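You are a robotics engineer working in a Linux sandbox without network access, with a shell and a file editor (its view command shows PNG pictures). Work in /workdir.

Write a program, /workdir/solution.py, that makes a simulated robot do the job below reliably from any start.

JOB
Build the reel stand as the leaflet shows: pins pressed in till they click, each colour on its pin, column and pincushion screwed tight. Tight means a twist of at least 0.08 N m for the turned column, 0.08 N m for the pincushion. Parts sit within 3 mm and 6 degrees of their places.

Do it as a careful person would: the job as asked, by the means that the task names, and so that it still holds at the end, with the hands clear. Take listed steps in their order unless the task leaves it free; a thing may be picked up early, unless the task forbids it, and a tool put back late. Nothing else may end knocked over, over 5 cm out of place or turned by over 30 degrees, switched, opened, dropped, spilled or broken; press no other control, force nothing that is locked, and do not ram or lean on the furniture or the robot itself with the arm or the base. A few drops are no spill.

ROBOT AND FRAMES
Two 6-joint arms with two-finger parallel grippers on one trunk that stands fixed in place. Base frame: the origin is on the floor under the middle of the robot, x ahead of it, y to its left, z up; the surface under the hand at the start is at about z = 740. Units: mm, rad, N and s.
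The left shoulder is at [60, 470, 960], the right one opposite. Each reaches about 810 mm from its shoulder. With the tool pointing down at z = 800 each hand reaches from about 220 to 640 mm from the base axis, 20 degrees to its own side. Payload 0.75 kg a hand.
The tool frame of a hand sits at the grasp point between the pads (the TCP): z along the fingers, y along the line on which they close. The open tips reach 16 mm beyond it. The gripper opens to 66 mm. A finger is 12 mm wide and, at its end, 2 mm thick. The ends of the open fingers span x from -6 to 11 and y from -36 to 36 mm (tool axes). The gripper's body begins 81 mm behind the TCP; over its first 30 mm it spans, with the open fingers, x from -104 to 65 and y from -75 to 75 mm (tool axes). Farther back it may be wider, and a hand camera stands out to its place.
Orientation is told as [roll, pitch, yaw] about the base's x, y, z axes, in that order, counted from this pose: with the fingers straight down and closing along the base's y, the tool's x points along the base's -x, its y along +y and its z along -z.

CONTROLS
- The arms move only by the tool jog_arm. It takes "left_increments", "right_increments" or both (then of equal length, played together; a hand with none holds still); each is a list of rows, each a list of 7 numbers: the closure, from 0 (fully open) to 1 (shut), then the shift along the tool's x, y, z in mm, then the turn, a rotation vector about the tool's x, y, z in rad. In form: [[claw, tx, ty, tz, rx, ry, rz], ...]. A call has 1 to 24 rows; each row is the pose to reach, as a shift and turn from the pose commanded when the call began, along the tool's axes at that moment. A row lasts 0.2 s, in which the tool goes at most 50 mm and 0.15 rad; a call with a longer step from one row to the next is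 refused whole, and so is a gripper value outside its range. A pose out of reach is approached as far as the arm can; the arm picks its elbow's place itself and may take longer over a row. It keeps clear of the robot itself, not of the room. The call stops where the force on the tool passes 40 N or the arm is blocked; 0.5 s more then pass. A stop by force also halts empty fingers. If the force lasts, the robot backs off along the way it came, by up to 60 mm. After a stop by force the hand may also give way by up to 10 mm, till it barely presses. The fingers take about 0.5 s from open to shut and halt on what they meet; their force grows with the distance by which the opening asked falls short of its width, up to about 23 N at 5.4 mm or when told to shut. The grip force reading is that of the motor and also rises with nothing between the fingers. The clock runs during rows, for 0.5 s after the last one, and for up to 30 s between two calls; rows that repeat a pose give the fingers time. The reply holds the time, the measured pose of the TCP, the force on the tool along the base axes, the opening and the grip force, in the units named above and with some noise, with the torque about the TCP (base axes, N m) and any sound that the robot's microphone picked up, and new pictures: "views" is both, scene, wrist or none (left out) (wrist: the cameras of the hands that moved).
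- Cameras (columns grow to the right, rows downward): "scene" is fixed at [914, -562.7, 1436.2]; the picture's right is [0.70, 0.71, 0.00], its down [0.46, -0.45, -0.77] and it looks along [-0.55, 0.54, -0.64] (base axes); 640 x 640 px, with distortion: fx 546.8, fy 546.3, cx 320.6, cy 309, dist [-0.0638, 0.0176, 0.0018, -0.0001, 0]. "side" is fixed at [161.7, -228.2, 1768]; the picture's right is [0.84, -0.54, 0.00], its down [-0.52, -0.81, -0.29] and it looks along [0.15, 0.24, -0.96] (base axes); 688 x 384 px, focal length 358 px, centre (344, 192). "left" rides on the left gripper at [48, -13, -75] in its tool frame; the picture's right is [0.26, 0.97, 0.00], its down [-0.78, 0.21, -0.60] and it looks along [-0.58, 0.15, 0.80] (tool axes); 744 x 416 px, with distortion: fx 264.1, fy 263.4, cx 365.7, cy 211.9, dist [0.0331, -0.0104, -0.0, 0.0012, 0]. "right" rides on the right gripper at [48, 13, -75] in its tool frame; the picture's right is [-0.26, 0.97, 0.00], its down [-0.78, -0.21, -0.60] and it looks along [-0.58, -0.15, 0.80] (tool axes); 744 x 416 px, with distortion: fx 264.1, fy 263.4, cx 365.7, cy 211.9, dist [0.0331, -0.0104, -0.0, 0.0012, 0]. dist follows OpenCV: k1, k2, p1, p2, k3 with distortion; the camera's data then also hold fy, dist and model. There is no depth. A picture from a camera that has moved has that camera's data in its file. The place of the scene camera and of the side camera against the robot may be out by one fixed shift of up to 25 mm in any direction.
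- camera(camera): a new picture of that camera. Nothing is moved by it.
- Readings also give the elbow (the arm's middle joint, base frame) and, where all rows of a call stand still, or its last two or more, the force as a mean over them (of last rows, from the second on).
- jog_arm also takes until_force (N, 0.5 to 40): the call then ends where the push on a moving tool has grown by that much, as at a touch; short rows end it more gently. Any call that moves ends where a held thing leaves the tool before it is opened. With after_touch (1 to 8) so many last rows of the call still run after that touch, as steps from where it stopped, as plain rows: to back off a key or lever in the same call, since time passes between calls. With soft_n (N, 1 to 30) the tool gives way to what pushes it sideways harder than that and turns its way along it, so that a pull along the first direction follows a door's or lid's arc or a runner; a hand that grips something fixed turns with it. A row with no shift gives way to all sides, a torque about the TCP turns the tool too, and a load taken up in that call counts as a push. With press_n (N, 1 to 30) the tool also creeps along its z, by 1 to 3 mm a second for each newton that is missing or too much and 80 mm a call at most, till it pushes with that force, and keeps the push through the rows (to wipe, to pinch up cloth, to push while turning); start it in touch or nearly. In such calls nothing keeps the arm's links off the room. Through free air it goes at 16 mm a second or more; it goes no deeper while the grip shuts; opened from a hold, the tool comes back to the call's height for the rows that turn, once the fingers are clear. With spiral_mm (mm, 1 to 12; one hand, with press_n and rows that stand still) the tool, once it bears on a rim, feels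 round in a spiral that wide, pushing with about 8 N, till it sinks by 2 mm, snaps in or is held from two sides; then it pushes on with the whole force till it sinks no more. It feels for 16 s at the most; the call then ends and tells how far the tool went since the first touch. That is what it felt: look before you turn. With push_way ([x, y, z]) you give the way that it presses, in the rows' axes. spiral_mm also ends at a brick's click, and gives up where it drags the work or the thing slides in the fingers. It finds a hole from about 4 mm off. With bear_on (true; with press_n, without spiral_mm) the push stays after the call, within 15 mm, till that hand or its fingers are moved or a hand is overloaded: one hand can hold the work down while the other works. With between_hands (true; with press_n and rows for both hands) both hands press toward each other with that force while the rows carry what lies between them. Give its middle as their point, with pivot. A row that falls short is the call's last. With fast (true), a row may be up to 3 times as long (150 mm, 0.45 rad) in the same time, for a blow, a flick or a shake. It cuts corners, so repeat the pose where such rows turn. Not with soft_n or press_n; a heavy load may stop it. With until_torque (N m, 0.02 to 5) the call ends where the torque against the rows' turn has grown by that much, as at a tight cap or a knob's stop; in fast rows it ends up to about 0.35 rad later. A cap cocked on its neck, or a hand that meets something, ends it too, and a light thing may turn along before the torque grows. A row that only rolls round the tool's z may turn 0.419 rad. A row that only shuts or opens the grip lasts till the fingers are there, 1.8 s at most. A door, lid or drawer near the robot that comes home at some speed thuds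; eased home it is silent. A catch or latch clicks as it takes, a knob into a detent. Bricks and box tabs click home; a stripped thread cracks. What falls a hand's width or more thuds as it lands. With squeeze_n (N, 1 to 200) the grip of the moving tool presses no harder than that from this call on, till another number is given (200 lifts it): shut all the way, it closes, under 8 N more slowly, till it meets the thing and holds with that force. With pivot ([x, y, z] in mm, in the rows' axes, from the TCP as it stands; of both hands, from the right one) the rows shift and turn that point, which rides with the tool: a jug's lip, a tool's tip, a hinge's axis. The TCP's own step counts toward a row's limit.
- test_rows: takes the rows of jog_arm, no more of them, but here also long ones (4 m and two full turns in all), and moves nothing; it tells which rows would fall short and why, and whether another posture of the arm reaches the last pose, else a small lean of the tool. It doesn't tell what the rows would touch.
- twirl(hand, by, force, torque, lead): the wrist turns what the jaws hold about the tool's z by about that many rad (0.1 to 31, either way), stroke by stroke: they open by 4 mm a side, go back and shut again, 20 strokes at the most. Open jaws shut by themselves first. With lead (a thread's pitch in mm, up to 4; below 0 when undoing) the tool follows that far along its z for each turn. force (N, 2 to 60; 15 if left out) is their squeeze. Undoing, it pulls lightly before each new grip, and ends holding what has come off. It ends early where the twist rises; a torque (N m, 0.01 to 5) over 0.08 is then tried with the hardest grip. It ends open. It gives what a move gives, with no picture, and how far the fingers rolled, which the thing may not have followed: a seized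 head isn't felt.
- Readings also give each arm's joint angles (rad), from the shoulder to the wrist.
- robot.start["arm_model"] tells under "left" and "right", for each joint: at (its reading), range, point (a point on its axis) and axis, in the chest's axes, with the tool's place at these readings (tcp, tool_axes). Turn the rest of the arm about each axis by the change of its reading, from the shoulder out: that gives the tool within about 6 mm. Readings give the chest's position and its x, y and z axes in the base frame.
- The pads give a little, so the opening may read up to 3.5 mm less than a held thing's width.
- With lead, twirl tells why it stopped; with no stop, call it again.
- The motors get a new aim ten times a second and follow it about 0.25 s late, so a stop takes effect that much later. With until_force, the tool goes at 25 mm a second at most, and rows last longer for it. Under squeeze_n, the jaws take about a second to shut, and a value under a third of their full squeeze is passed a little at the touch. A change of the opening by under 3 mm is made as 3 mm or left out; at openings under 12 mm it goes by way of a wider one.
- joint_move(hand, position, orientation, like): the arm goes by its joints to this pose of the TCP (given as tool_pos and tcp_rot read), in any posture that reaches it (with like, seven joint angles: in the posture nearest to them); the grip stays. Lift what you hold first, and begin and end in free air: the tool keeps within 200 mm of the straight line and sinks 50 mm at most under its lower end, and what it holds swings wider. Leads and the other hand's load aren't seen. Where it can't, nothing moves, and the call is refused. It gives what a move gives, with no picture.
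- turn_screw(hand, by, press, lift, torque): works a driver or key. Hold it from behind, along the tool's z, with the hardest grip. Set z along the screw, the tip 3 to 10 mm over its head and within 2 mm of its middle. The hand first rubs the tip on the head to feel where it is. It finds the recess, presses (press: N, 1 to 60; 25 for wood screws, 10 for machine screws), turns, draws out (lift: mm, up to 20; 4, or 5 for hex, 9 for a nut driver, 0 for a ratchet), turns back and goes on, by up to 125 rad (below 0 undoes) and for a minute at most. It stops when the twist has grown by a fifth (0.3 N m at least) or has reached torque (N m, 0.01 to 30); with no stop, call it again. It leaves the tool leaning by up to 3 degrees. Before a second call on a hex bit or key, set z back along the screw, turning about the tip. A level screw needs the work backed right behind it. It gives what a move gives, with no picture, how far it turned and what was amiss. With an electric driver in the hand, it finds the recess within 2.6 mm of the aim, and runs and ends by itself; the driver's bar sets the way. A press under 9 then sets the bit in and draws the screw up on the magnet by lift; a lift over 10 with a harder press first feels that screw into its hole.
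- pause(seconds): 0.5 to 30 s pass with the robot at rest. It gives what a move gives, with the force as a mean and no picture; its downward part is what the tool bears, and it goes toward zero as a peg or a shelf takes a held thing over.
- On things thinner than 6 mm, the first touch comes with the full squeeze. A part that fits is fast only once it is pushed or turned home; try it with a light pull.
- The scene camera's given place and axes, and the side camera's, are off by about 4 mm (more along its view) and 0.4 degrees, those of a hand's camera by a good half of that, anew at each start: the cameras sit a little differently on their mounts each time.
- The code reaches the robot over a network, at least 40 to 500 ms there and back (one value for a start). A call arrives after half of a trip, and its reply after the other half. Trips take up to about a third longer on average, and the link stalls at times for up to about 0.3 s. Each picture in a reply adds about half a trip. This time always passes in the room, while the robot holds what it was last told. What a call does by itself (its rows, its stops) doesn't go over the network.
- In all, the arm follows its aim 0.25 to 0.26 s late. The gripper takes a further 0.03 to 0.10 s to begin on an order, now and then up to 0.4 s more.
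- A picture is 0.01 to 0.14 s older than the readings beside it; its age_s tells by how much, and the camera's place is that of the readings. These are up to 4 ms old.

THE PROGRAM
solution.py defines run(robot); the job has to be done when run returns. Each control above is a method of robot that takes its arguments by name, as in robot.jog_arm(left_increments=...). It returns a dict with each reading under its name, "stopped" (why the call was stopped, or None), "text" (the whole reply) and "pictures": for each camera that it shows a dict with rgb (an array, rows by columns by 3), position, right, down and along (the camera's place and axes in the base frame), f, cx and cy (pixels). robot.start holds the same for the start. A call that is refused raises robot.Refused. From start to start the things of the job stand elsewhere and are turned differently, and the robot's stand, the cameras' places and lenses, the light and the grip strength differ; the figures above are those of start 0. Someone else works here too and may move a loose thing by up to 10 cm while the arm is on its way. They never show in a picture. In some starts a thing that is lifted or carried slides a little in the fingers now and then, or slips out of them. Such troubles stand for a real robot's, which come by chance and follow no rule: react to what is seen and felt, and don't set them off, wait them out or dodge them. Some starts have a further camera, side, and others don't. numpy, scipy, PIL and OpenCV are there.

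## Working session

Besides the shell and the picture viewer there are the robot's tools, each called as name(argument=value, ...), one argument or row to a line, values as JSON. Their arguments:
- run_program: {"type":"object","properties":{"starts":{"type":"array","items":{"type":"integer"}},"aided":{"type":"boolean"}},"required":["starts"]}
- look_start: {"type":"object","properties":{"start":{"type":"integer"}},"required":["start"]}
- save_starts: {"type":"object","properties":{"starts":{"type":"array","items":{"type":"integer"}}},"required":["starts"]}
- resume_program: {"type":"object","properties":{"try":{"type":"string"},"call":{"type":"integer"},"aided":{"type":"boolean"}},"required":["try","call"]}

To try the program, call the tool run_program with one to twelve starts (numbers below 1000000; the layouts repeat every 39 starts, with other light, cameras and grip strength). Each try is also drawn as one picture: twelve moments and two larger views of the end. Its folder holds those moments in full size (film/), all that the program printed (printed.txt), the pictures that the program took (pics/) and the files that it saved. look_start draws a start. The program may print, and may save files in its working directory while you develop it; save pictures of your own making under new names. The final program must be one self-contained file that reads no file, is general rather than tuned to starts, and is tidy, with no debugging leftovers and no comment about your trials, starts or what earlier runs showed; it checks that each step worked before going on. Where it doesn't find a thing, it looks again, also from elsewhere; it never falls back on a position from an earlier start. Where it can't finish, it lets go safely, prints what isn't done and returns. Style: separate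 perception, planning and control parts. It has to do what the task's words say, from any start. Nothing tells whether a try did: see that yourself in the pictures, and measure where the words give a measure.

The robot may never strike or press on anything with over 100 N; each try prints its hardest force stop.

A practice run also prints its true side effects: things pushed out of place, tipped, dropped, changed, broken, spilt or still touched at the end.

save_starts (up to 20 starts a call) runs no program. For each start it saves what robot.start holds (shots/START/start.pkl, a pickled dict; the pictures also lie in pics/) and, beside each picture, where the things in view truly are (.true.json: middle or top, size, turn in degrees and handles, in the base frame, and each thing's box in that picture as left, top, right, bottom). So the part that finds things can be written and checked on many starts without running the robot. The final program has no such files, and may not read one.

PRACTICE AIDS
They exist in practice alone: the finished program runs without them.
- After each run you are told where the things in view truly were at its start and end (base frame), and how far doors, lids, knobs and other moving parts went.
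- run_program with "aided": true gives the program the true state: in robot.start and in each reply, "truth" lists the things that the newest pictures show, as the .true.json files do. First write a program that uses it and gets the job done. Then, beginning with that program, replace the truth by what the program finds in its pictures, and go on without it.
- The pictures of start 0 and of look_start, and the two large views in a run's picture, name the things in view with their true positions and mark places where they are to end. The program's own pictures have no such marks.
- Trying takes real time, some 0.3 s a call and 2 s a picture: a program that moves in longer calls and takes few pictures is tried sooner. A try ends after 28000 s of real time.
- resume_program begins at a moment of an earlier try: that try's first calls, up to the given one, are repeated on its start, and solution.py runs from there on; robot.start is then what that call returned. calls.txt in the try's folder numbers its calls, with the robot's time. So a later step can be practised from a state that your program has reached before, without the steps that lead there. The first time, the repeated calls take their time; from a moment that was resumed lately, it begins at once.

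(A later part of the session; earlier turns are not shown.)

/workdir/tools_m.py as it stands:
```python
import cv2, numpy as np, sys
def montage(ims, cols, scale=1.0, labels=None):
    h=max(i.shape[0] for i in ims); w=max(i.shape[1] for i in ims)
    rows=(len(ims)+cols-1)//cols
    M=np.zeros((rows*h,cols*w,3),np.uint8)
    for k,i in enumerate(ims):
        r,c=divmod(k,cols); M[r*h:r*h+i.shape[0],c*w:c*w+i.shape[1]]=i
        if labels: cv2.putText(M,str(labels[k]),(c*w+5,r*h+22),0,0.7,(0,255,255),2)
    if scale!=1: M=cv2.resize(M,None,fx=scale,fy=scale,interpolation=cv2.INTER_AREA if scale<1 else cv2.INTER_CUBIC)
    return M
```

View /workdir/v/a.png

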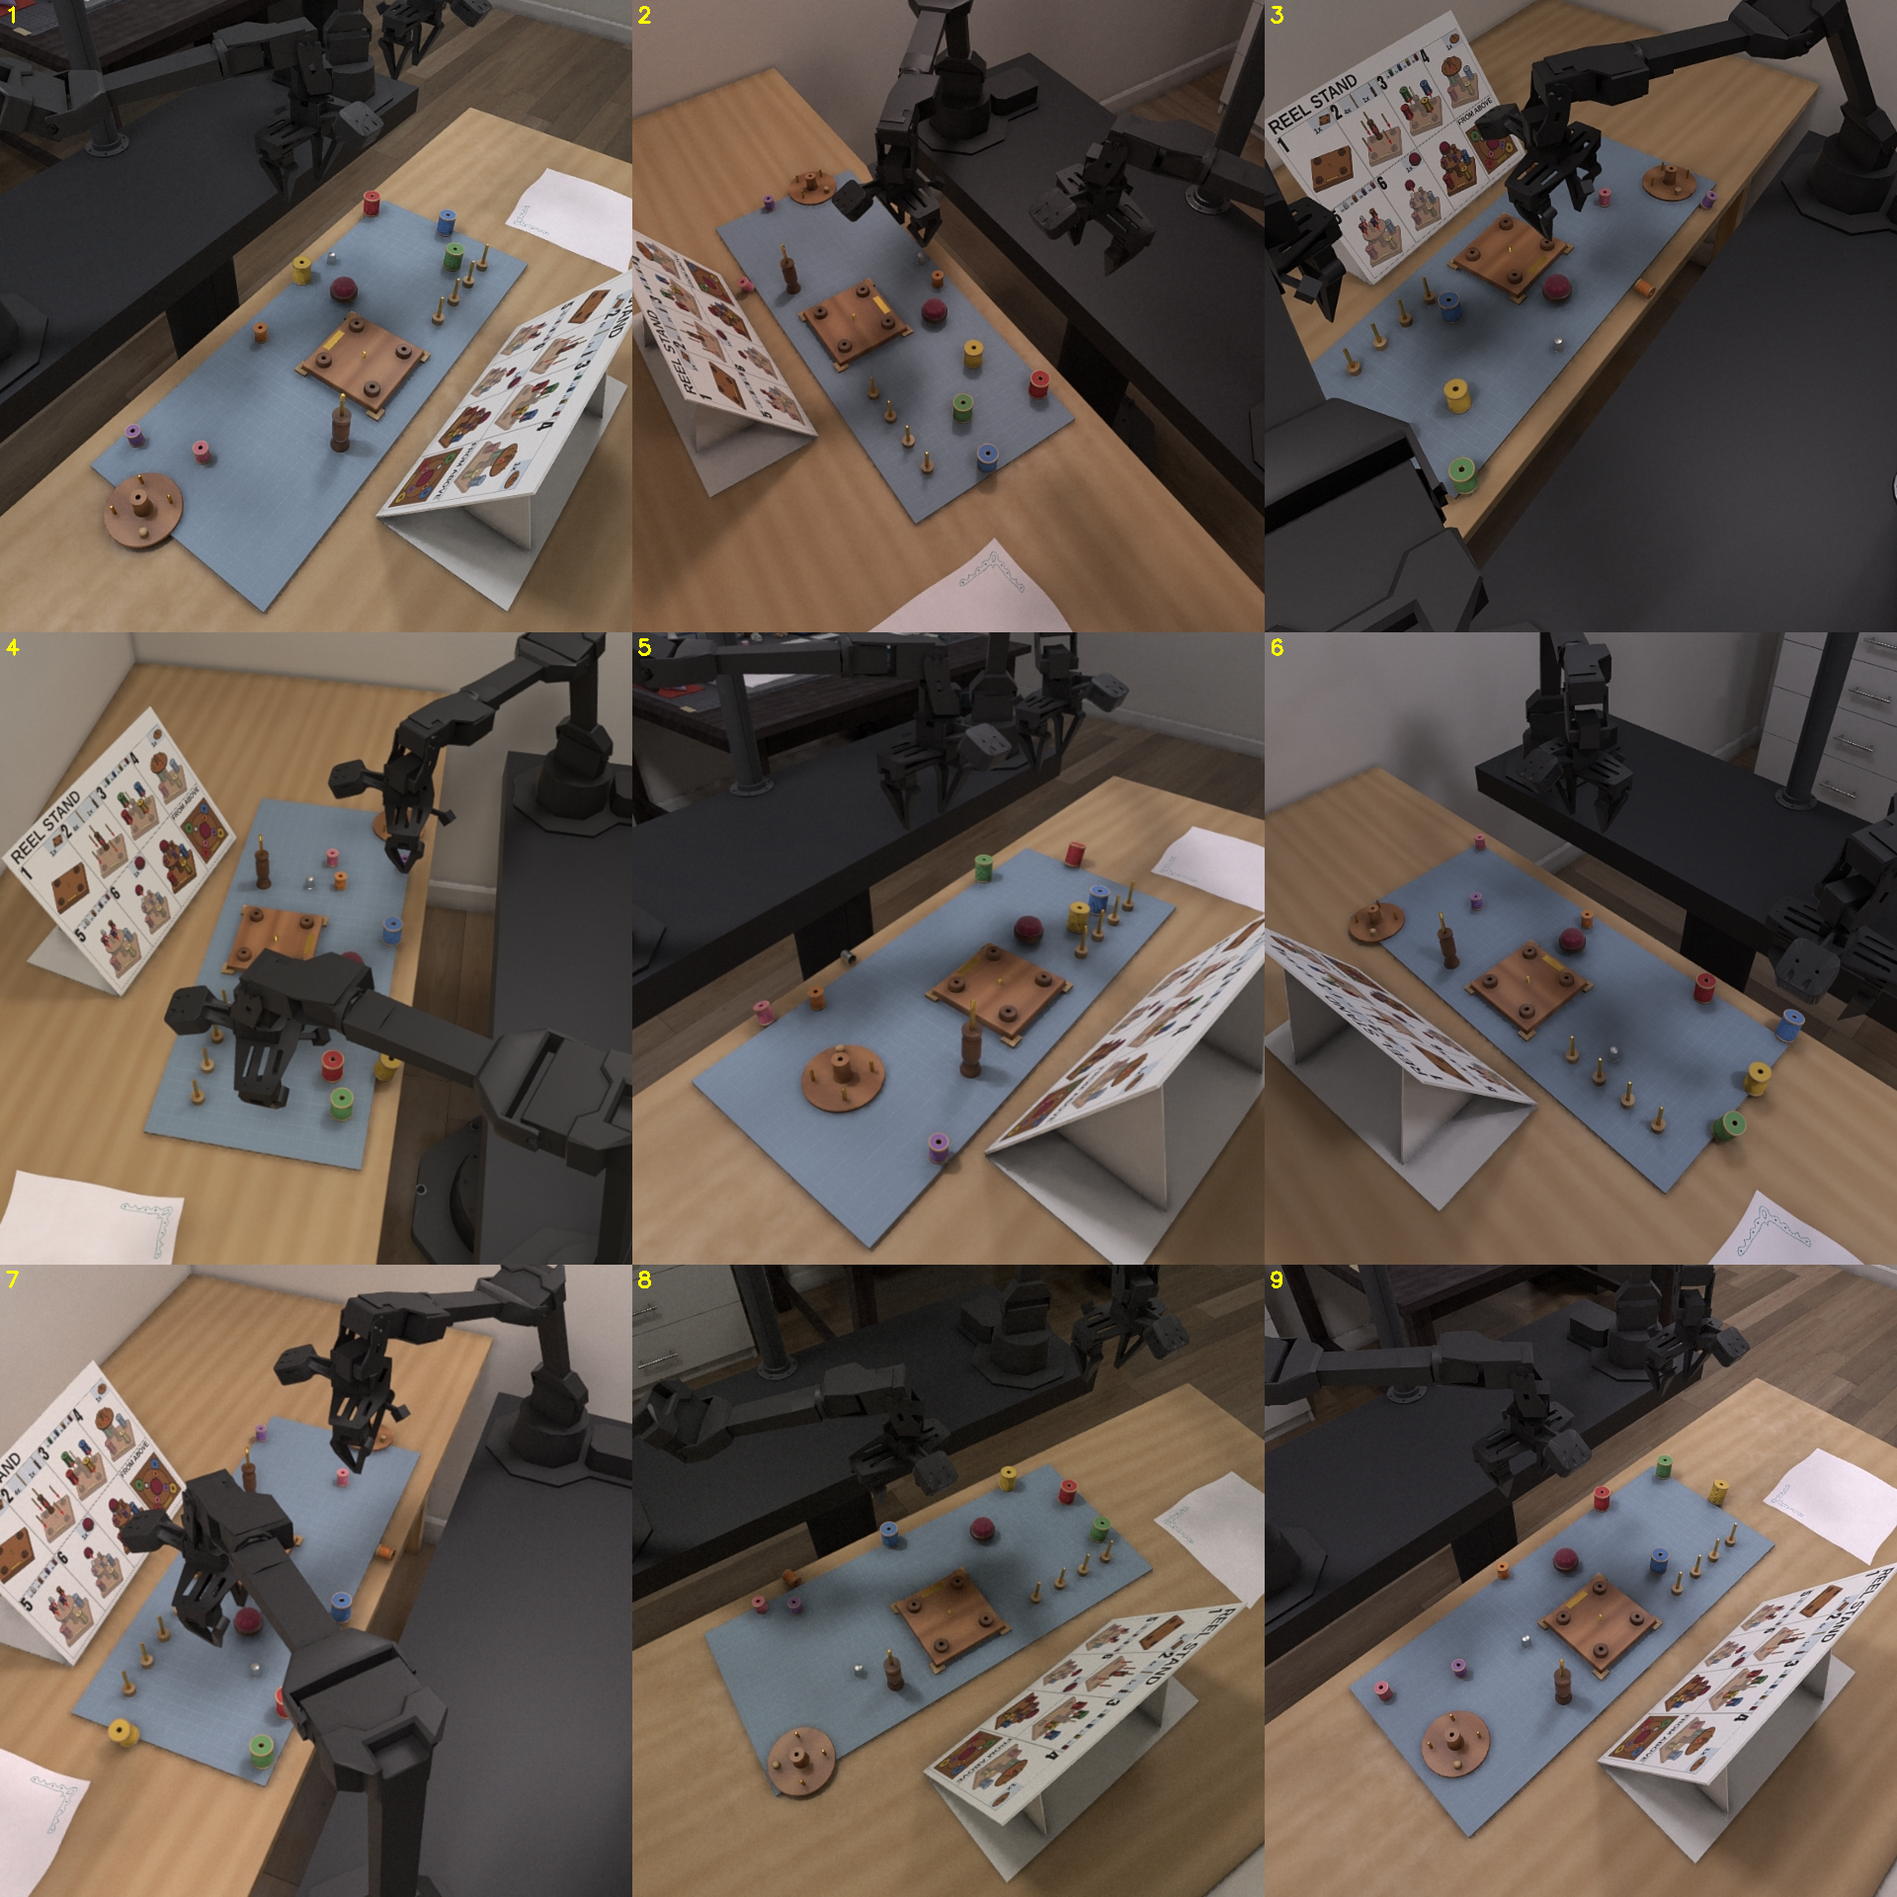

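View /workdir/v/b.png

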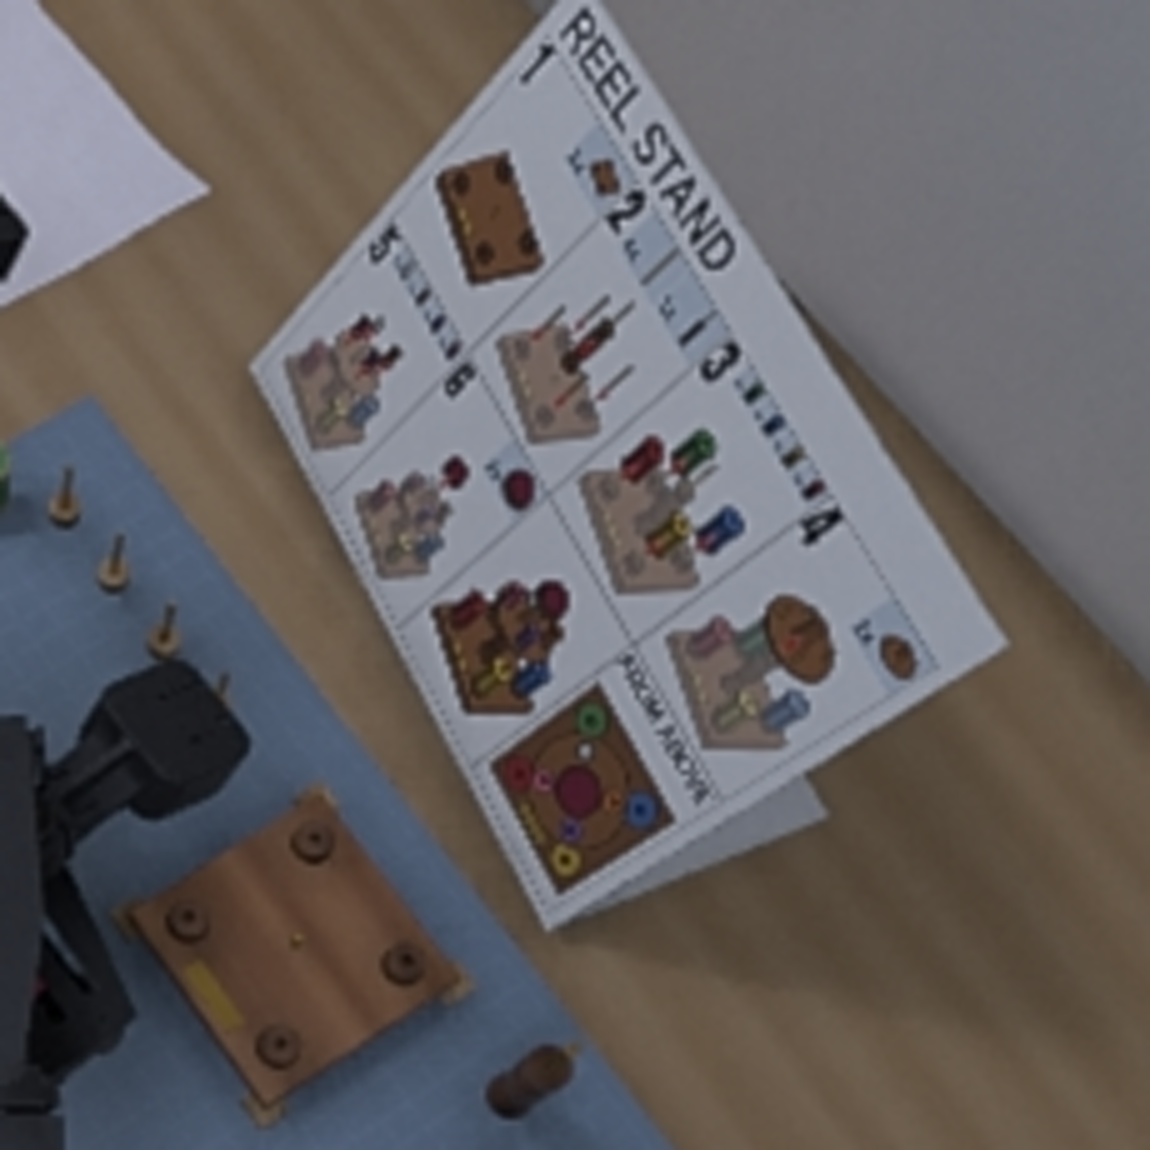

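```bash
cd /workdir; python3 -c "
from tools_m import *
ims=[cv2.imread(f'shots/{i}/pics/000_side.png') for i in range(1,13)]
cv2.imwrite('v/a.png',montage(ims,3,1,list(range(1,13))))
ims=[cv2.imread(f'shots/{i}/pics/000_right.png') for i in range(1,9)]
cv2.imwrite('v/b.png',montage(ims,2,1.3,list(range(1,13))))
"
```

```text
(no output)
```

View /workdir/v/a.png

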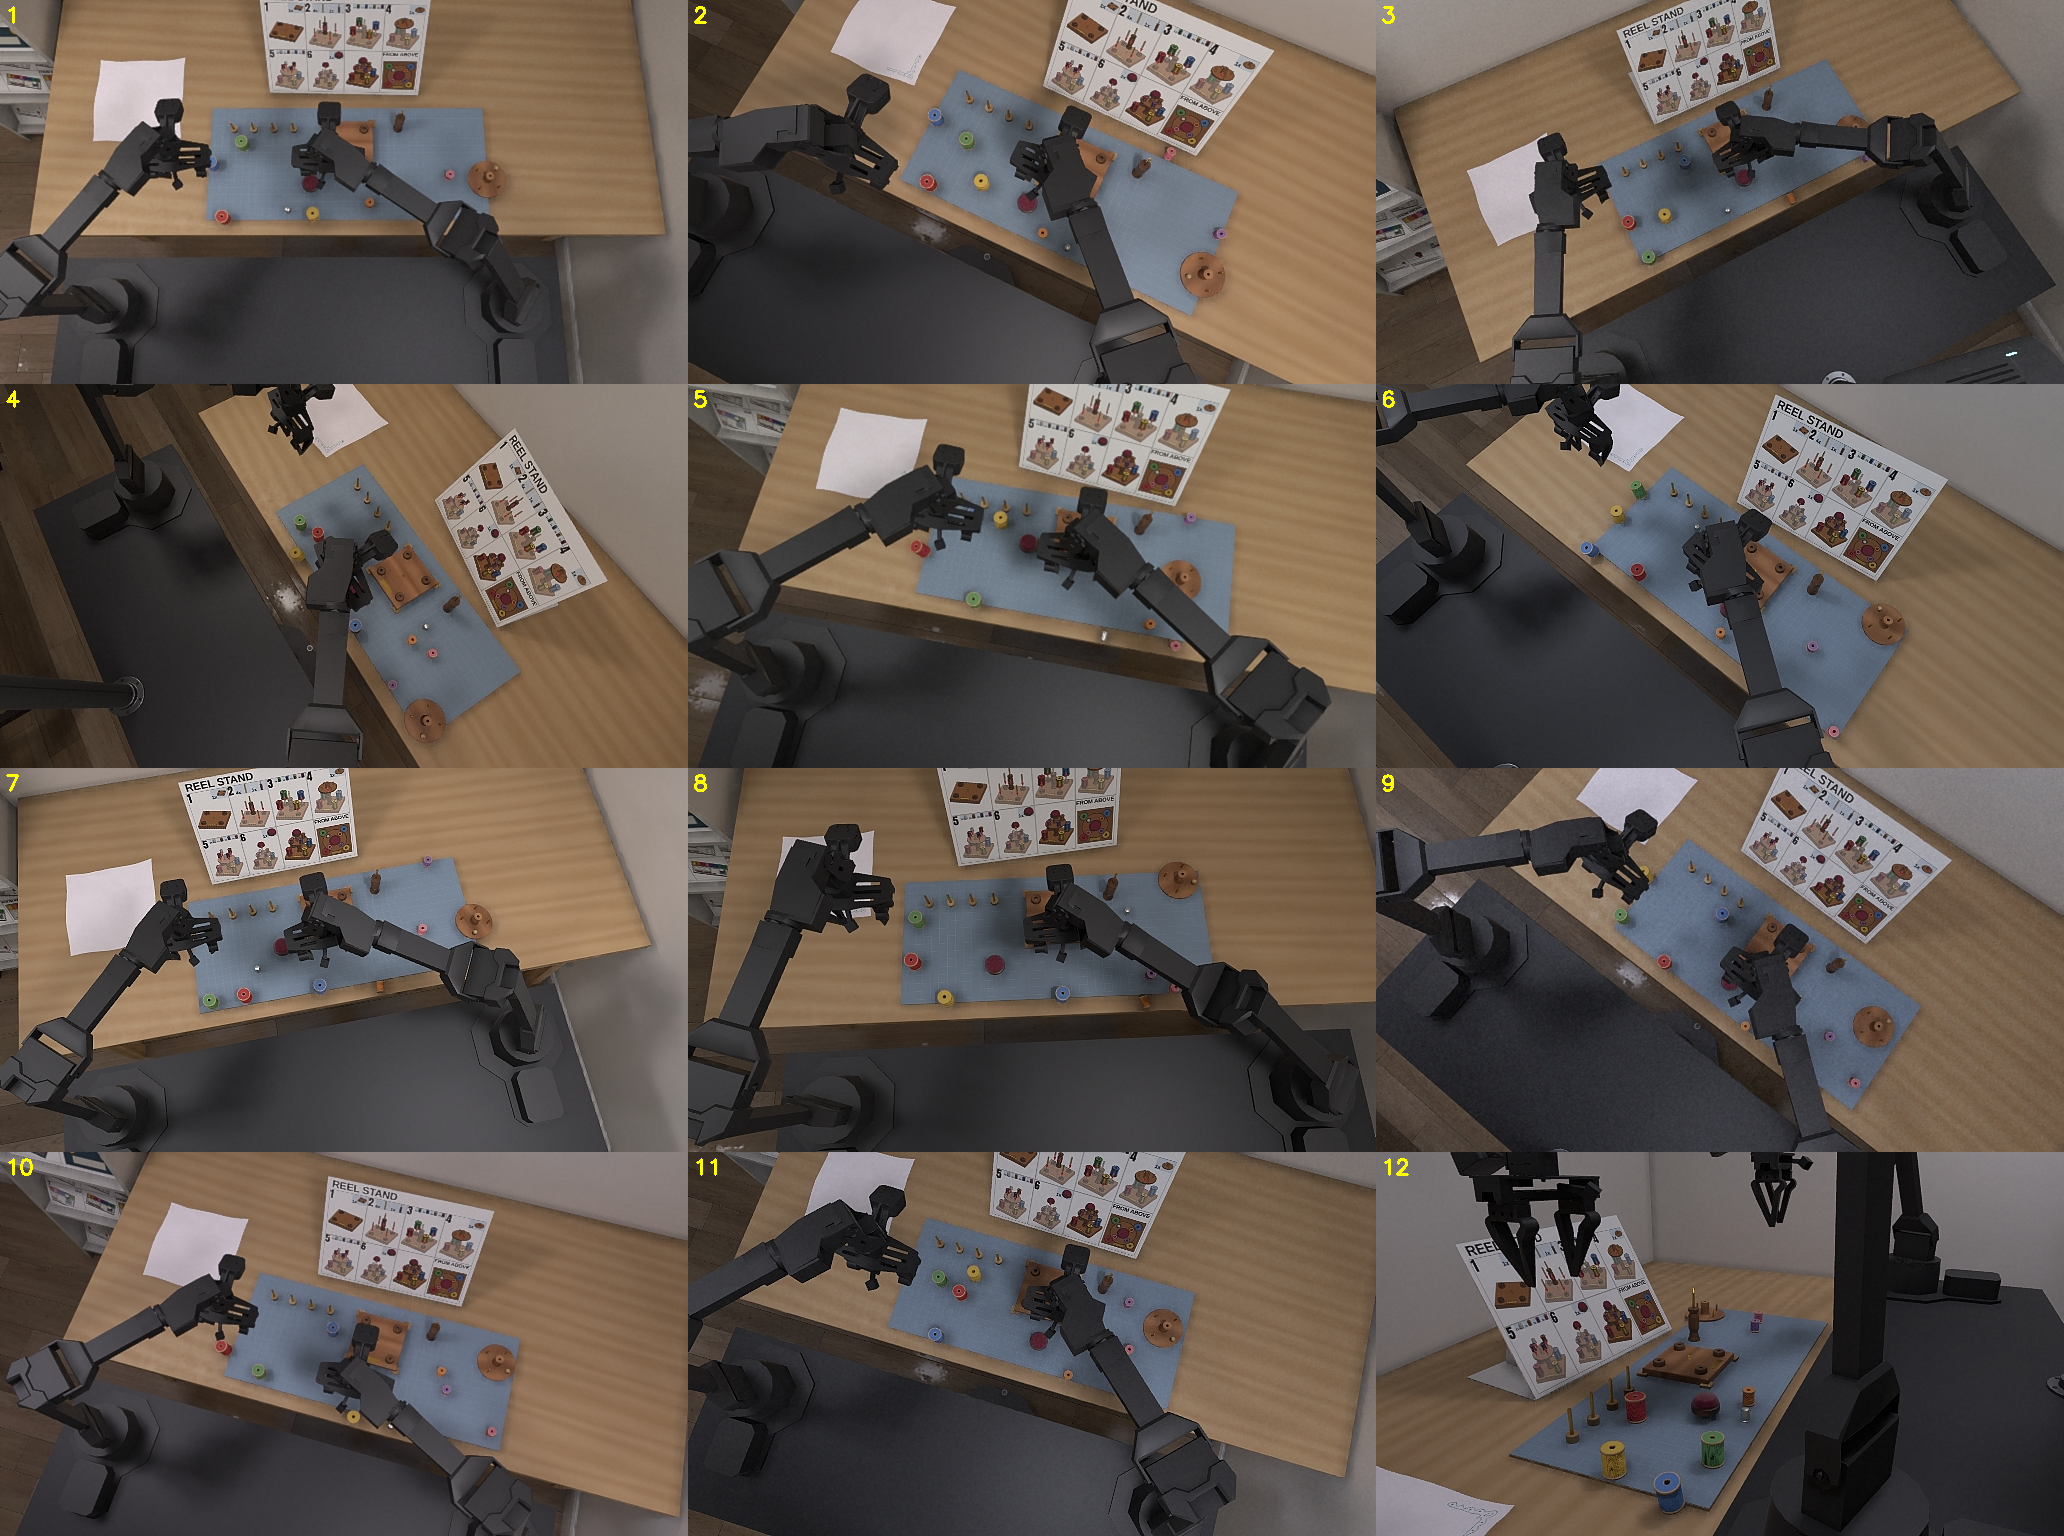

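View /workdir/v/b.png

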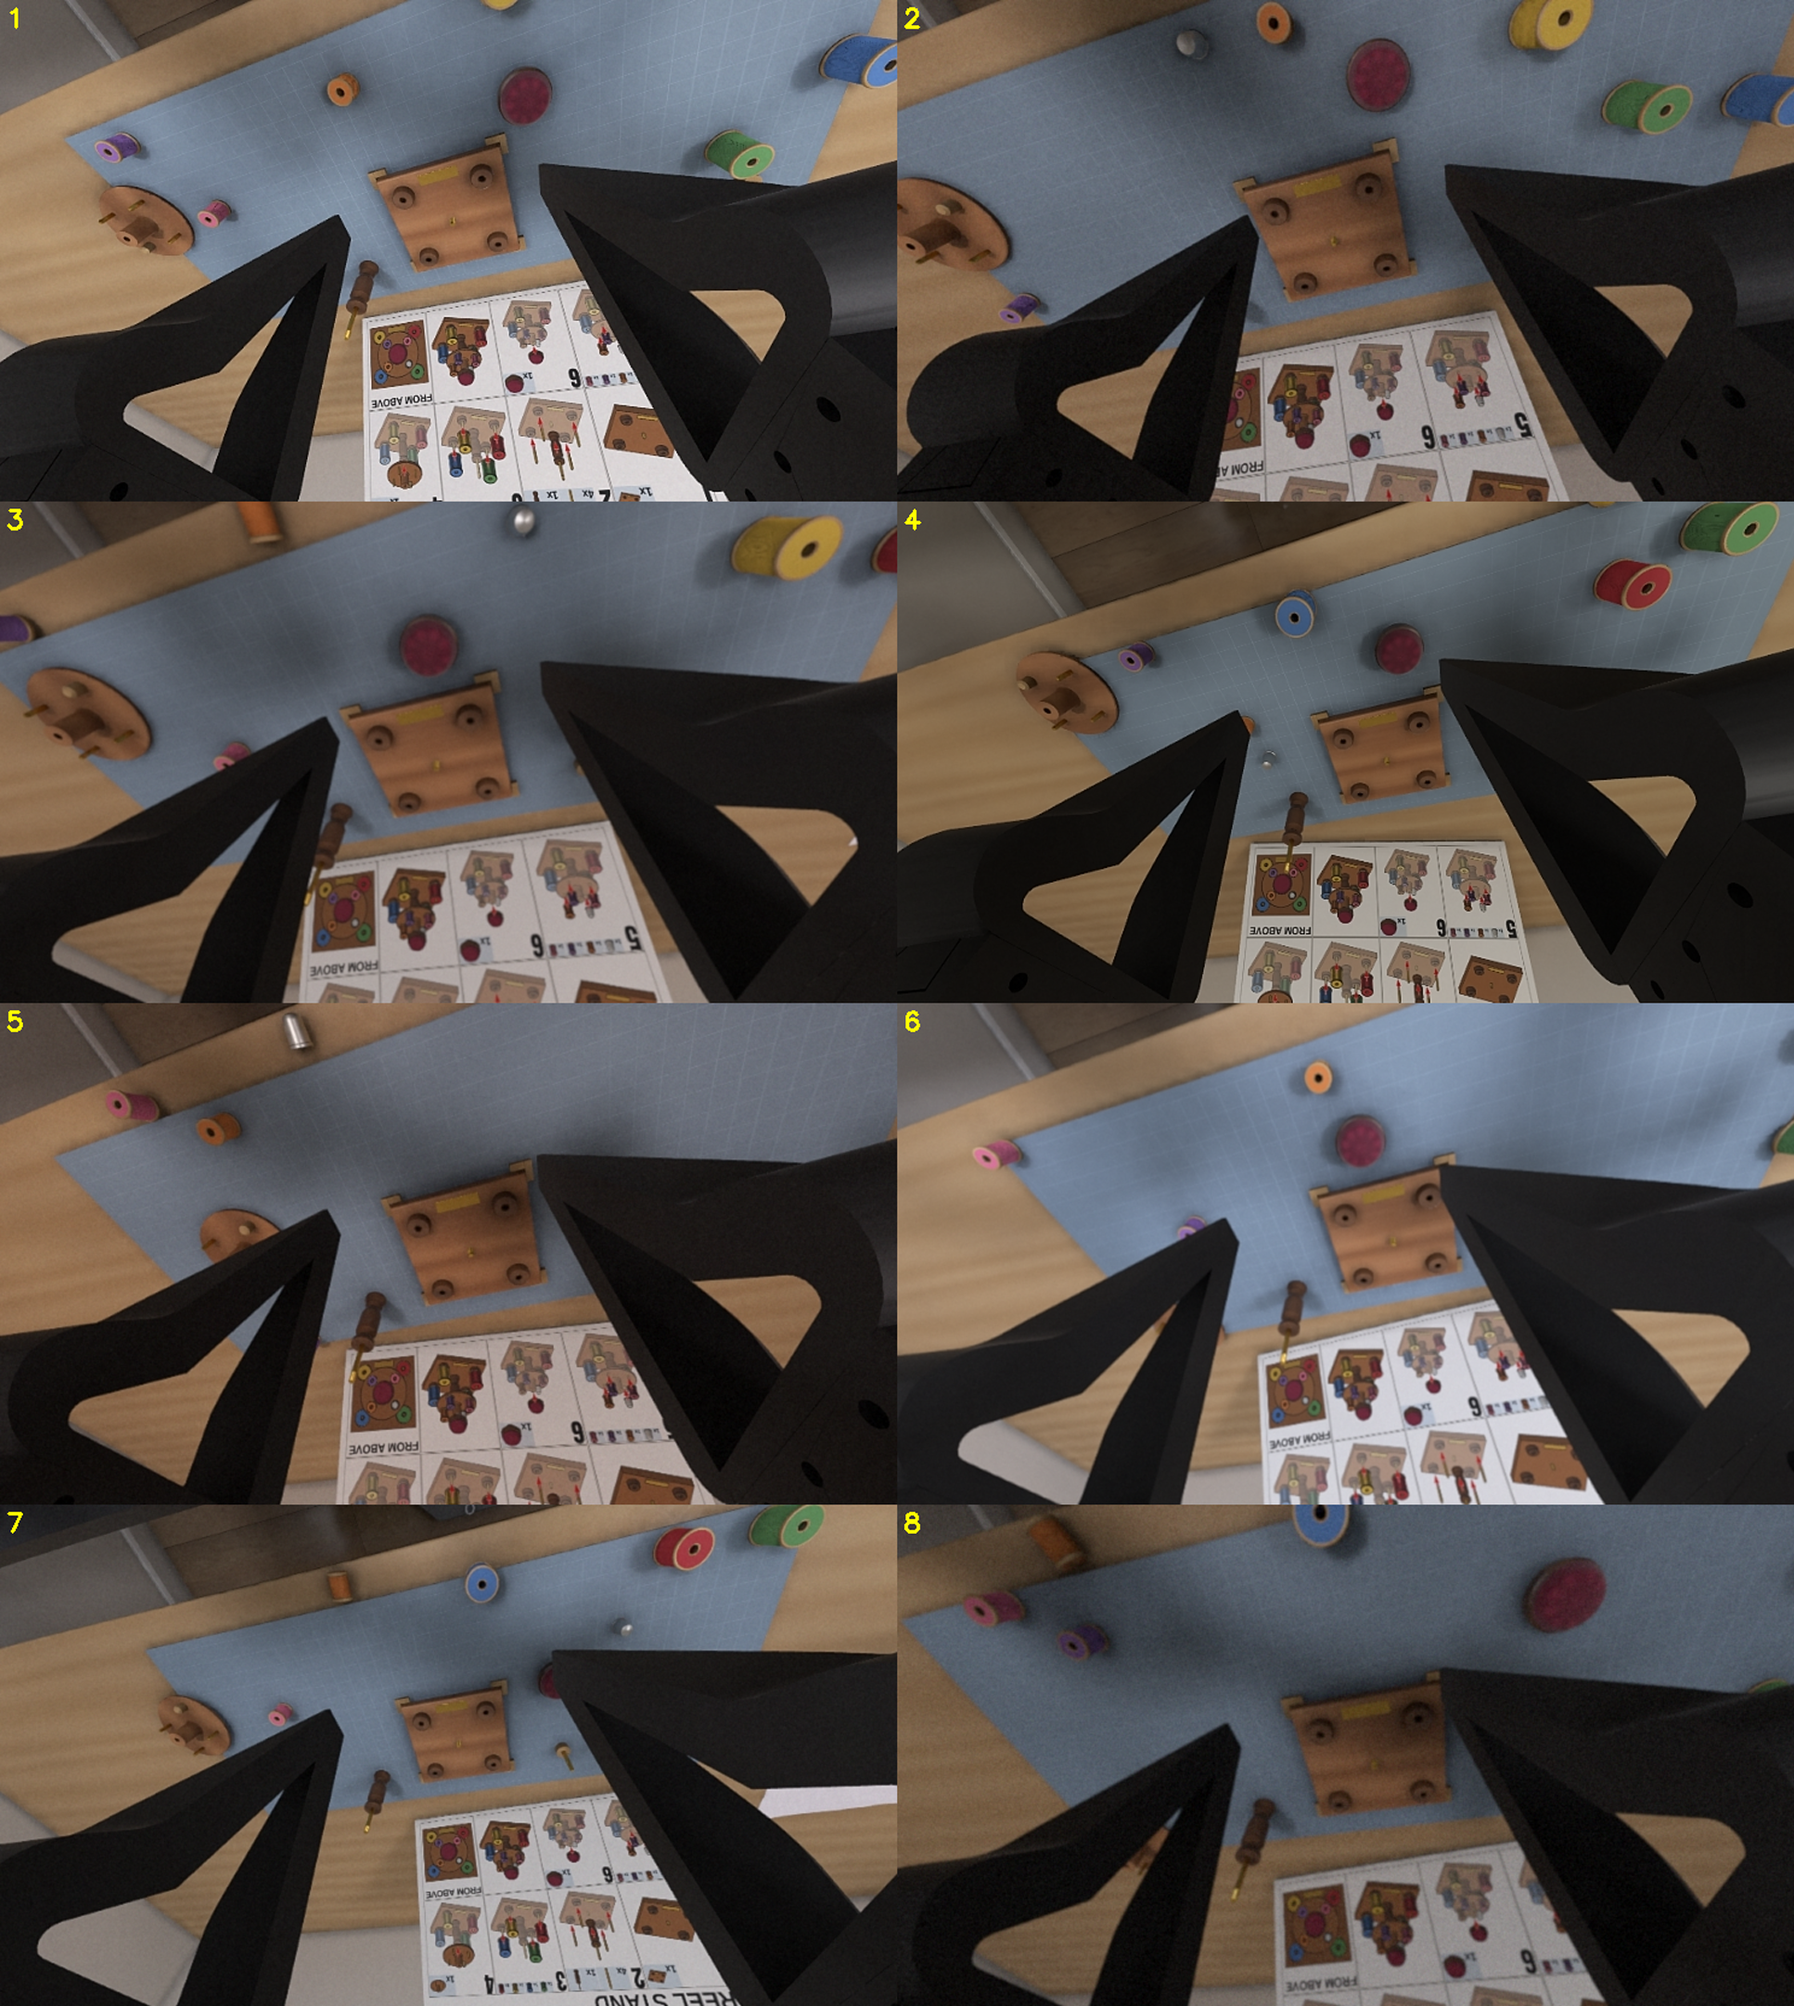

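look_start(
  start=3,
)

```text
time: 0.0
left_tool_pos: [385.9, 328.2, 1077.0]
left_tcp_rot: [0.009, 0.017, 0.0]
left_contact_force: [0.0, 0.3, 0.4]
left_ft_torque: [-0.01, 0.01, 0.0]
left_opening: 65.9
left_grasp_force: 0.2
left_joint angles: [0.412, 0.002, 0.0, 1.513, -0.002, 1.648, 0.41]
left_elbow: [114.8, 446.0, 1260.0]
right_tool_pos: [348.4, -41.4, 955.8]
right_tcp_rot: [-0.019, 0.014, 0.007]
right_contact_force: [-0.3, -0.1, -0.1]
right_ft_torque: [0.01, -0.01, -0.05]
right_opening: 65.9
right_grasp_force: 0.1
right_joint angles: [0.979, 0.616, 0.0, 1.005, 0.0, 1.545, 0.97]
right_elbow: [184.0, -286.1, 1171.0]
chest position: [-0.1, 0.1, 960.0]
chest axes: [[1.0, 0.0, 0.0], [0.0, 1.0, 0.0], [0.0, 0.0, 1.0]]
pictures: runs/003_start3/pics/000_scene.png, runs/003_start3/pics/000_right.png, runs/003_start3/pics/000_left.png, runs/003_start3/pics/000_side.png
```

```bash
cd /workdir; mkdir -p dev; cat > dev/lib0.py <<'E'
import time, pickle, os, sys
import numpy as np
from scipy.spatial.transform import Rotation as Rot
DOWN=np.diag([-1.,1.,-1.])
def rpy2R(r): return Rot.from_euler('xyz',r).as_matrix()@DOWN
def toolR(az,tilt,roll=0):
    # fingers lean outward along azimuth az by tilt
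    return Rot.from_euler('z',az).as_matrix()@Rot.from_euler('y',-tilt).as_matrix()@DOWN@Rot.from_euler('z',roll).as_matrix()
class Bot:
    def __init__(s,robot):
        s.r=robot; s.last=robot.start; s.claw={'left':0.,'right':0.}; s.log=[]
    def pose(s,h): return np.array(s.last[h+'_tool_pos']),rpy2R(s.last[h+'_tcp_rot'])
    def call(s,name,**k):
        t=time.time()
        r=getattr(s.r,name)(**k); s.last=r
        s.log.append((name,k,{a:b for a,b in r.items() if a!='pictures'},{c:{a:b for a,b in p.items() if a!='rgb'} for c,p in r.get('pictures',{}).items()},time.time()-t))
        return r
    def rel(s,h,d,w=(0,0,0),step=30,astep=0.1,hold=2,**k):
        d=np.array(d,float);w=np.array(w,float)
        n=int(max(1,np.ceil(np.linalg.norm(d)/step),np.ceil(np.linalg.norm(w)/astep)))
        n=min(n,24-hold)
        rows=[[s.claw[h],*(d*i/n),*(w*i/n)] for i in range(1,n+1)]
        rows+= [rows[-1]]*hold
        return s.call('jog_arm',**{h+'_increments':[[float(x) for x in r] for r in rows]},**k)
    def go(s,h,p,R,it=2,**k):
        for i in range(it):
            p0,R0=s.pose(h)
            s.rel(h,R0.T@(np.array(p)-p0),Rot.from_matrix(R0.T@R).as_rotvec(),**k)
            p1,R1=s.pose(h)
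            print('go',h,np.round(p),'err',np.round(p1-p,1),np.round(np.degrees(Rot.from_matrix(R1@R.T).as_rotvec()),2),s.last['stopped'],s.last[h+'_contact_force'],s.last['time'])
    def pic(s,h):
        return s.call('camera',camera=h)
    def save(s): pickle.dump(s.log,open('log.pkl','wb'))
E
cat dev/lib0.py > solution.py; cat >> solution.py <<'E'
def run(robot):
    b=Bot(robot)
    print(os.getcwd(), os.listdir('.'), os.cpu_count())
    print(robot.start.keys())
    h='right'
    def view(p,az,tilt):
        b.go(h,np.array(p,float),toolR(np.radians(az),np.radians(tilt)))
        r=b.pic(h)
    try:
        view([448,-90,900],0,0)
        print(b.last['text']); print(b.last.get('truth'))
        view([448,-90,830],0,0)
        view([448,-90,810],45,20)
        view([400,-140,800],45,20)
        view([330,-60,830],60,40)
        view([344,-21,850],45,10)
        view([344,-150,900],45,10)
        view([324,-229,810],45,10)
        view([326,-454,900],0,0)
        view([326,-454,820],0,0)
        view([300,-454,820],0,40)
        view([400,-330,900],0,20)
        view([490,-280,800],20,30)
        view([490,-270,900],20,40)
        view([548,-230,900],25,10)
        view([560,-80,960],30,40)
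        view([600,-130,930],25,50)
        view([600,0,1000],35,70)
        view([400,-200,1000],35,20)
        h='left'
        view([520,180,900],-35,20)
        view([543,170,820],-35,20)
        view([395,175,830],-35,20)
        view([301,302,830],-35,20)
        view([301,302,950],-35,20)
    finally:
        b.save()
E
```

```text
(no output)
```

run_program(
  starts=[0],
  aided=true,
)

```text
start 0: the program crashed; ended at 5 s after 3 calls; force stops 0; side effects: none; picture: runs/004_start0/film.png
truly, at the start (base frame, mm): large reel middle [309.0, 161.0, 767.0], turned 120.0 degrees; large reel middle [301.0, 302.0, 765.0], turned -172.0 degrees; large reel middle [395.0, 175.0, 767.0], turned 174.0 degrees; large reel middle [507.0, 265.0, 767.0], turned 70.0 degrees; small reel middle [306.0, -334.0, 760.0], turned -174.0 degrees; small reel middle [438.0, -345.0, 760.0], turned 123.0 degrees; small reel middle [324.0, -229.0, 760.0], turned 71.0 degrees; upper tier middle [326.0, -454.0, 765.0], turned -4.0 degrees; silver thimble middle [506.0, -259.0, 757.0], turned 94.0 degrees; reel pin middle [543.0, 225.0, 774.0], turned -90.0 degrees; reel pin middle [543.0, 170.0, 774.0], turned -90.0 degrees; reel pin middle [543.0, 115.0, 774.0], turned -90.0 degrees; reel pin middle [543.0, 60.0, 774.0], turned -90.0 degrees; turned column middle [548.0, -230.0, 807.0], turned -90.0 degrees; pincushion middle [344.0, -21.0, 766.0], turned 93.0 degrees; stand parts board middle [448.0, -90.0, 749.0], turned -90.0 degrees
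truly, at the end (base frame, mm): large reel middle [309.0, 161.0, 767.0], turned 120.0 degrees; large reel middle [301.0, 302.0, 765.0], turned -172.0 degrees; large reel middle [395.0, 175.0, 767.0], turned 174.0 degrees; large reel middle [507.0, 265.0, 767.0], turned 70.0 degrees; small reel middle [306.0, -334.0, 760.0], turned -174.0 degrees; small reel middle [438.0, -345.0, 760.0], turned 123.0 degrees; small reel middle [324.0, -229.0, 760.0], turned 71.0 degrees; upper tier middle [326.0, -454.0, 765.0], turned -4.0 degrees; silver thimble middle [506.0, -259.0, 757.0], turned 94.0 degrees; reel pin middle [543.0, 225.0, 774.0], turned -90.0 degrees; reel pin middle [543.0, 170.0, 774.0], turned -90.0 degrees; reel pin middle [543.0, 115.0, 774.0], turned -90.0 degrees; reel pin middle [543.0, 60.0, 774.0], turned -90.0 degrees; turned column middle [548.0, -230.0, 807.0], turned -90.0 degrees; pincushion middle [344.0, -21.0, 766.0], turned 93.0 degrees; stand foot middle [493.0, -90.0, 760.0], turned -90.0 degrees
.0, 788.0]}, {'name': 'small reel', 'centre': [306.0, -334.0, 760.0], 'size': [23.0, 23.0, 28.0], 'yaw': -174.0, 'tilt': 0, 'foot_top_z': [746.0, 774.0]}, {'name': 'small reel', 'centre': [438.0, -345.0, 760.0], 'size': [23.0, 23.0, 28.0], 'yaw': 123.0, 'tilt': 0, 'foot_top_z': [746.0, 774.0]}, {'name': 'small reel', 'centre': [324.0, -229.0, 760.0], 'size': [23.0, 23.0, 28.0], 'yaw': 71.0, 'tilt': 0, 'foot_top_z': [746.0, 774.0]}, {'name': 'upper tier', 'centre': [326.0, -454.0, 765.0], 'size': [102.0, 102.0, 38.0], 'yaw': -4.0, 'tilt': 0, 'foot_top_z': [746.0, 784.0]}, {'name': 'silver thimble', 'centre': [506.0, -259.0, 757.0], 'size': [18.0, 18.0, 22.0], 'yaw': 94.0, 'tilt': 0, 'foot_top_z': [746.0, 768.0]}, {'name': 'reel pin', 'centre': [543.0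, 225.0, 774.0], 'size': [6.0, 6.0, 57.0], 'yaw': -90.0, 'tilt': 0, 'foot_top_z': [746.0, 803.0]}, {'name': 'reel pin', 'centre': [543.0, 170.0, 774.0], 'size': [6.0, 6.0, 57.0], 'yaw': -90.0, 'tilt': 0, 'foot_top_z': [746.0, 803.0]}, {'name': 'reel pin', 'centre': [543.0, 115.0, 774.0], 'size': [6.0, 6.0, 57.0], 'yaw': -90.0, 'tilt': 0, 'foot_top_z': [746.0, 803.0]}, {'name': 'reel pin', 'centre': [543.0, 60.0, 774.0], 'size': [6.0, 6.0, 57.0], 'yaw': -90.0, 'tilt': 0, 'foot_top_z': [746.0, 803.0]}, {'name': 'turned column', 'centre': [548.0, -230.0, 807.0], 'size': [26.0, 26.0, 123.0], 'yaw': -90.0, 'tilt': 0, 'foot_top_z': [746.0, 869.0]}, {'name': 'pincushion', 'centre': [344.0, -21.0, 766.0], 'size': [48.0, 48.0, 40.0], 'yaw': 93.0, 'tilt': 0, 'foot_top_z': [746.0, 786.0]}, {'name': 'stand foot', 'centre': [493.0, -90.0, 760.0], 'size': [140.0, 140.0, 28.0], 'yaw': -90.0, 'tilt': 0, 'foot_top_z': [746.0, 774.0]}]
Traceback (most recent call last):
  File "solution.py", line 45, in run
    view([448,-90,830],0,0)
    ~~~~^^^^^^^^^^^^^^^^^^^
  File "solution.py", line 40, in view
    b.go(h,np.array(p,float),toolR(np.radians(az),np.radians(tilt)))
    ~~~~^^^^^^^^^^^^^^^^^^^^^^^^^^^^^^^^^^^^^^^^^^^^^^^^^^^^^^^^^^^^
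  File "solution.py", line 27, in go
    p0,R0=s.pose(h)
          ~~~~~~^^^
  File "solution.py", line 12, in pose
    def pose(s,h): return np.array(s.last[h+'_tool_pos']),rpy2R(s.last[h+'_tcp_rot'])
                                   ~~~~~~^^^^^^^^^^^^^^^
KeyError: 'right_tool_pos'
```

```bash
cd /workdir; sed -i 's/r=getattr(s.r,name)(\*\*k); s.last=r/r=getattr(s.r,name)(**k)\n        if "left_tool_pos" in r: s.last=r/' dev/lib0.py solution.py; sed -i "s/print(b.last\['text'\]); print(b.last.get('truth'))/print(b.last['text'])/" solution.py; ls -R runs/004_start0 | head -30; cat runs/004_start0/calls.txt; head -c 2500 runs/004_start0/printed.txt
```

```text
runs/004_start0:
calls.txt
film
film.png
log.pkl
pics
printed.txt
solution.py

runs/004_start0/film:
00_0s.png
01_0s.png
02_0s.png
03_0s.png
04_0s.png
05_0s.png
06_5s.png
07_5s.png
08_5s.png
09_5s.png
10_5s.png
11_5s.png

runs/004_start0/pics:
000_left.json
000_left.png
000_right.json
000_right.png
000_scene.json
000_scene.png
1 2.8 s jog_arm
2 4.3 s jog_arm
3 4.8 s camera
/workdir/runs/004_start0 ['.link', 'solution.py', 'printed.txt', 'pics'] 2
dict_keys(['stopped', 'text', 'time', 'left_tool_pos', 'left_tcp_rot', 'left_contact_force', 'left_ft_torque', 'left_opening', 'left_grasp_force', 'left_joint angles', 'left_elbow', 'right_tool_pos', 'right_tcp_rot', 'right_contact_force', 'right_ft_torque', 'right_opening', 'right_grasp_force', 'right_joint angles', 'right_elbow', 'chest position', 'chest axes', 'truth', 'pictures', 'arm_model'])
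go right [448. -90. 900.] err [-2.1  0.7  0. ] [ 0.12  0.4  -0.29] None [-4.7, -4.0, -0.1] 2.8
go right [448. -90. 900.] err [ 0.4  1.1 -0.3] [ 0.17 -0.23  0.23] None [-1.8, -1.0, 0.5] 4.3
taken
[{'name': 'large reel', 'centre': [309.0, 161.0, 767.0], 'size': [34.0, 34.0, 42.0], 'yaw': 120.0, 'tilt': 0, 'foot_top_z': [746.0, 788.0]}, {'name': 'large reel', 'centre': [301.0, 302.0, 765.0], 'size': [34.0, 34.0, 42.0], 'yaw': -172.0, 'tilt': 15, 'foot_top_z': [739.0, 790.0]}, {'name': 'large reel', 'centre': [395.0, 175.0, 767.0], 'size': [34.0, 34.0, 42.0], 'yaw': 174.0, 'tilt': 0, 'foot_top_z': [746.0, 788.0]}, {'name': 'large reel', 'centre': [507.0, 265.0, 767.0], 'size': [34.0, 34.0, 42.0], 'yaw': 70.0, 'tilt': 0, 'foot_top_z': [746.0, 788.0]}, {'name': 'small reel', 'centre': [306.0, -334.0, 760.0], 'size': [23.0, 23.0, 28.0], 'yaw': -174.0, 'tilt': 0, 'foot_top_z': [746.0, 774.0]}, {'name': 'small reel', 'centre': [438.0, -345.0, 760.0], 'size': [23.0, 23.0, 28.0], 'yaw': 123.0, 'tilt': 0, 'foot_top_z': [746.0, 774.0]}, {'name': 'small reel', 'centre': [324.0, -229.0, 760.0], 'size': [23.0, 23.0, 28.0], 'yaw': 71.0, 'tilt': 0, 'foot_top_z': [746.0, 774.0]}, {'name': 'upper tier', 'centre': [326.0, -454.0, 765.0], 'size': [102.0, 102.0, 38.0], 'yaw': -4.0, 'tilt': 0, 'foot_top_z': [746.0, 784.0]}, {'name': 'silver thimble', 'centre': [506.0, -259.0, 757.0], 'size': [18.0, 18.0, 22.0], 'yaw': 94.0, 'tilt': 0, 'foot_top_z': [746.0, 768.0]}, {'name': 'reel pin', 'centre': [543.0, 225.0, 774.0], 'size': [6.0, 6.0, 57.0], 'yaw': -90.0, 'tilt': 0, 'foot_top_z': [746.0, 803.0]}, {'name': 'reel pin', 'centre': [543.0, 170.0, 774.0], 'size': [6.0, 6.0, 57.0], 'yaw': -90.0, 'tilt': 0, 'foot_top_z': [746.0, 803.0]}, {'name': 'reel pin', 'centre': [543.0, 115.0, 774.0], 'size': [6.0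, 6.0, 57.0], 'yaw': -90.0, 'tilt': 0, 'foot_top_z': [746.0, 803.0]}, {'name': 'reel pin', 'centre': [543.0, 60.0, 774.0], 'size': [6.0, 6.0, 57.0], 'yaw': -90.0, 'tilt': 0, 'foot_top_z': [746.0, 803.0]}, {'name': 'turne
```

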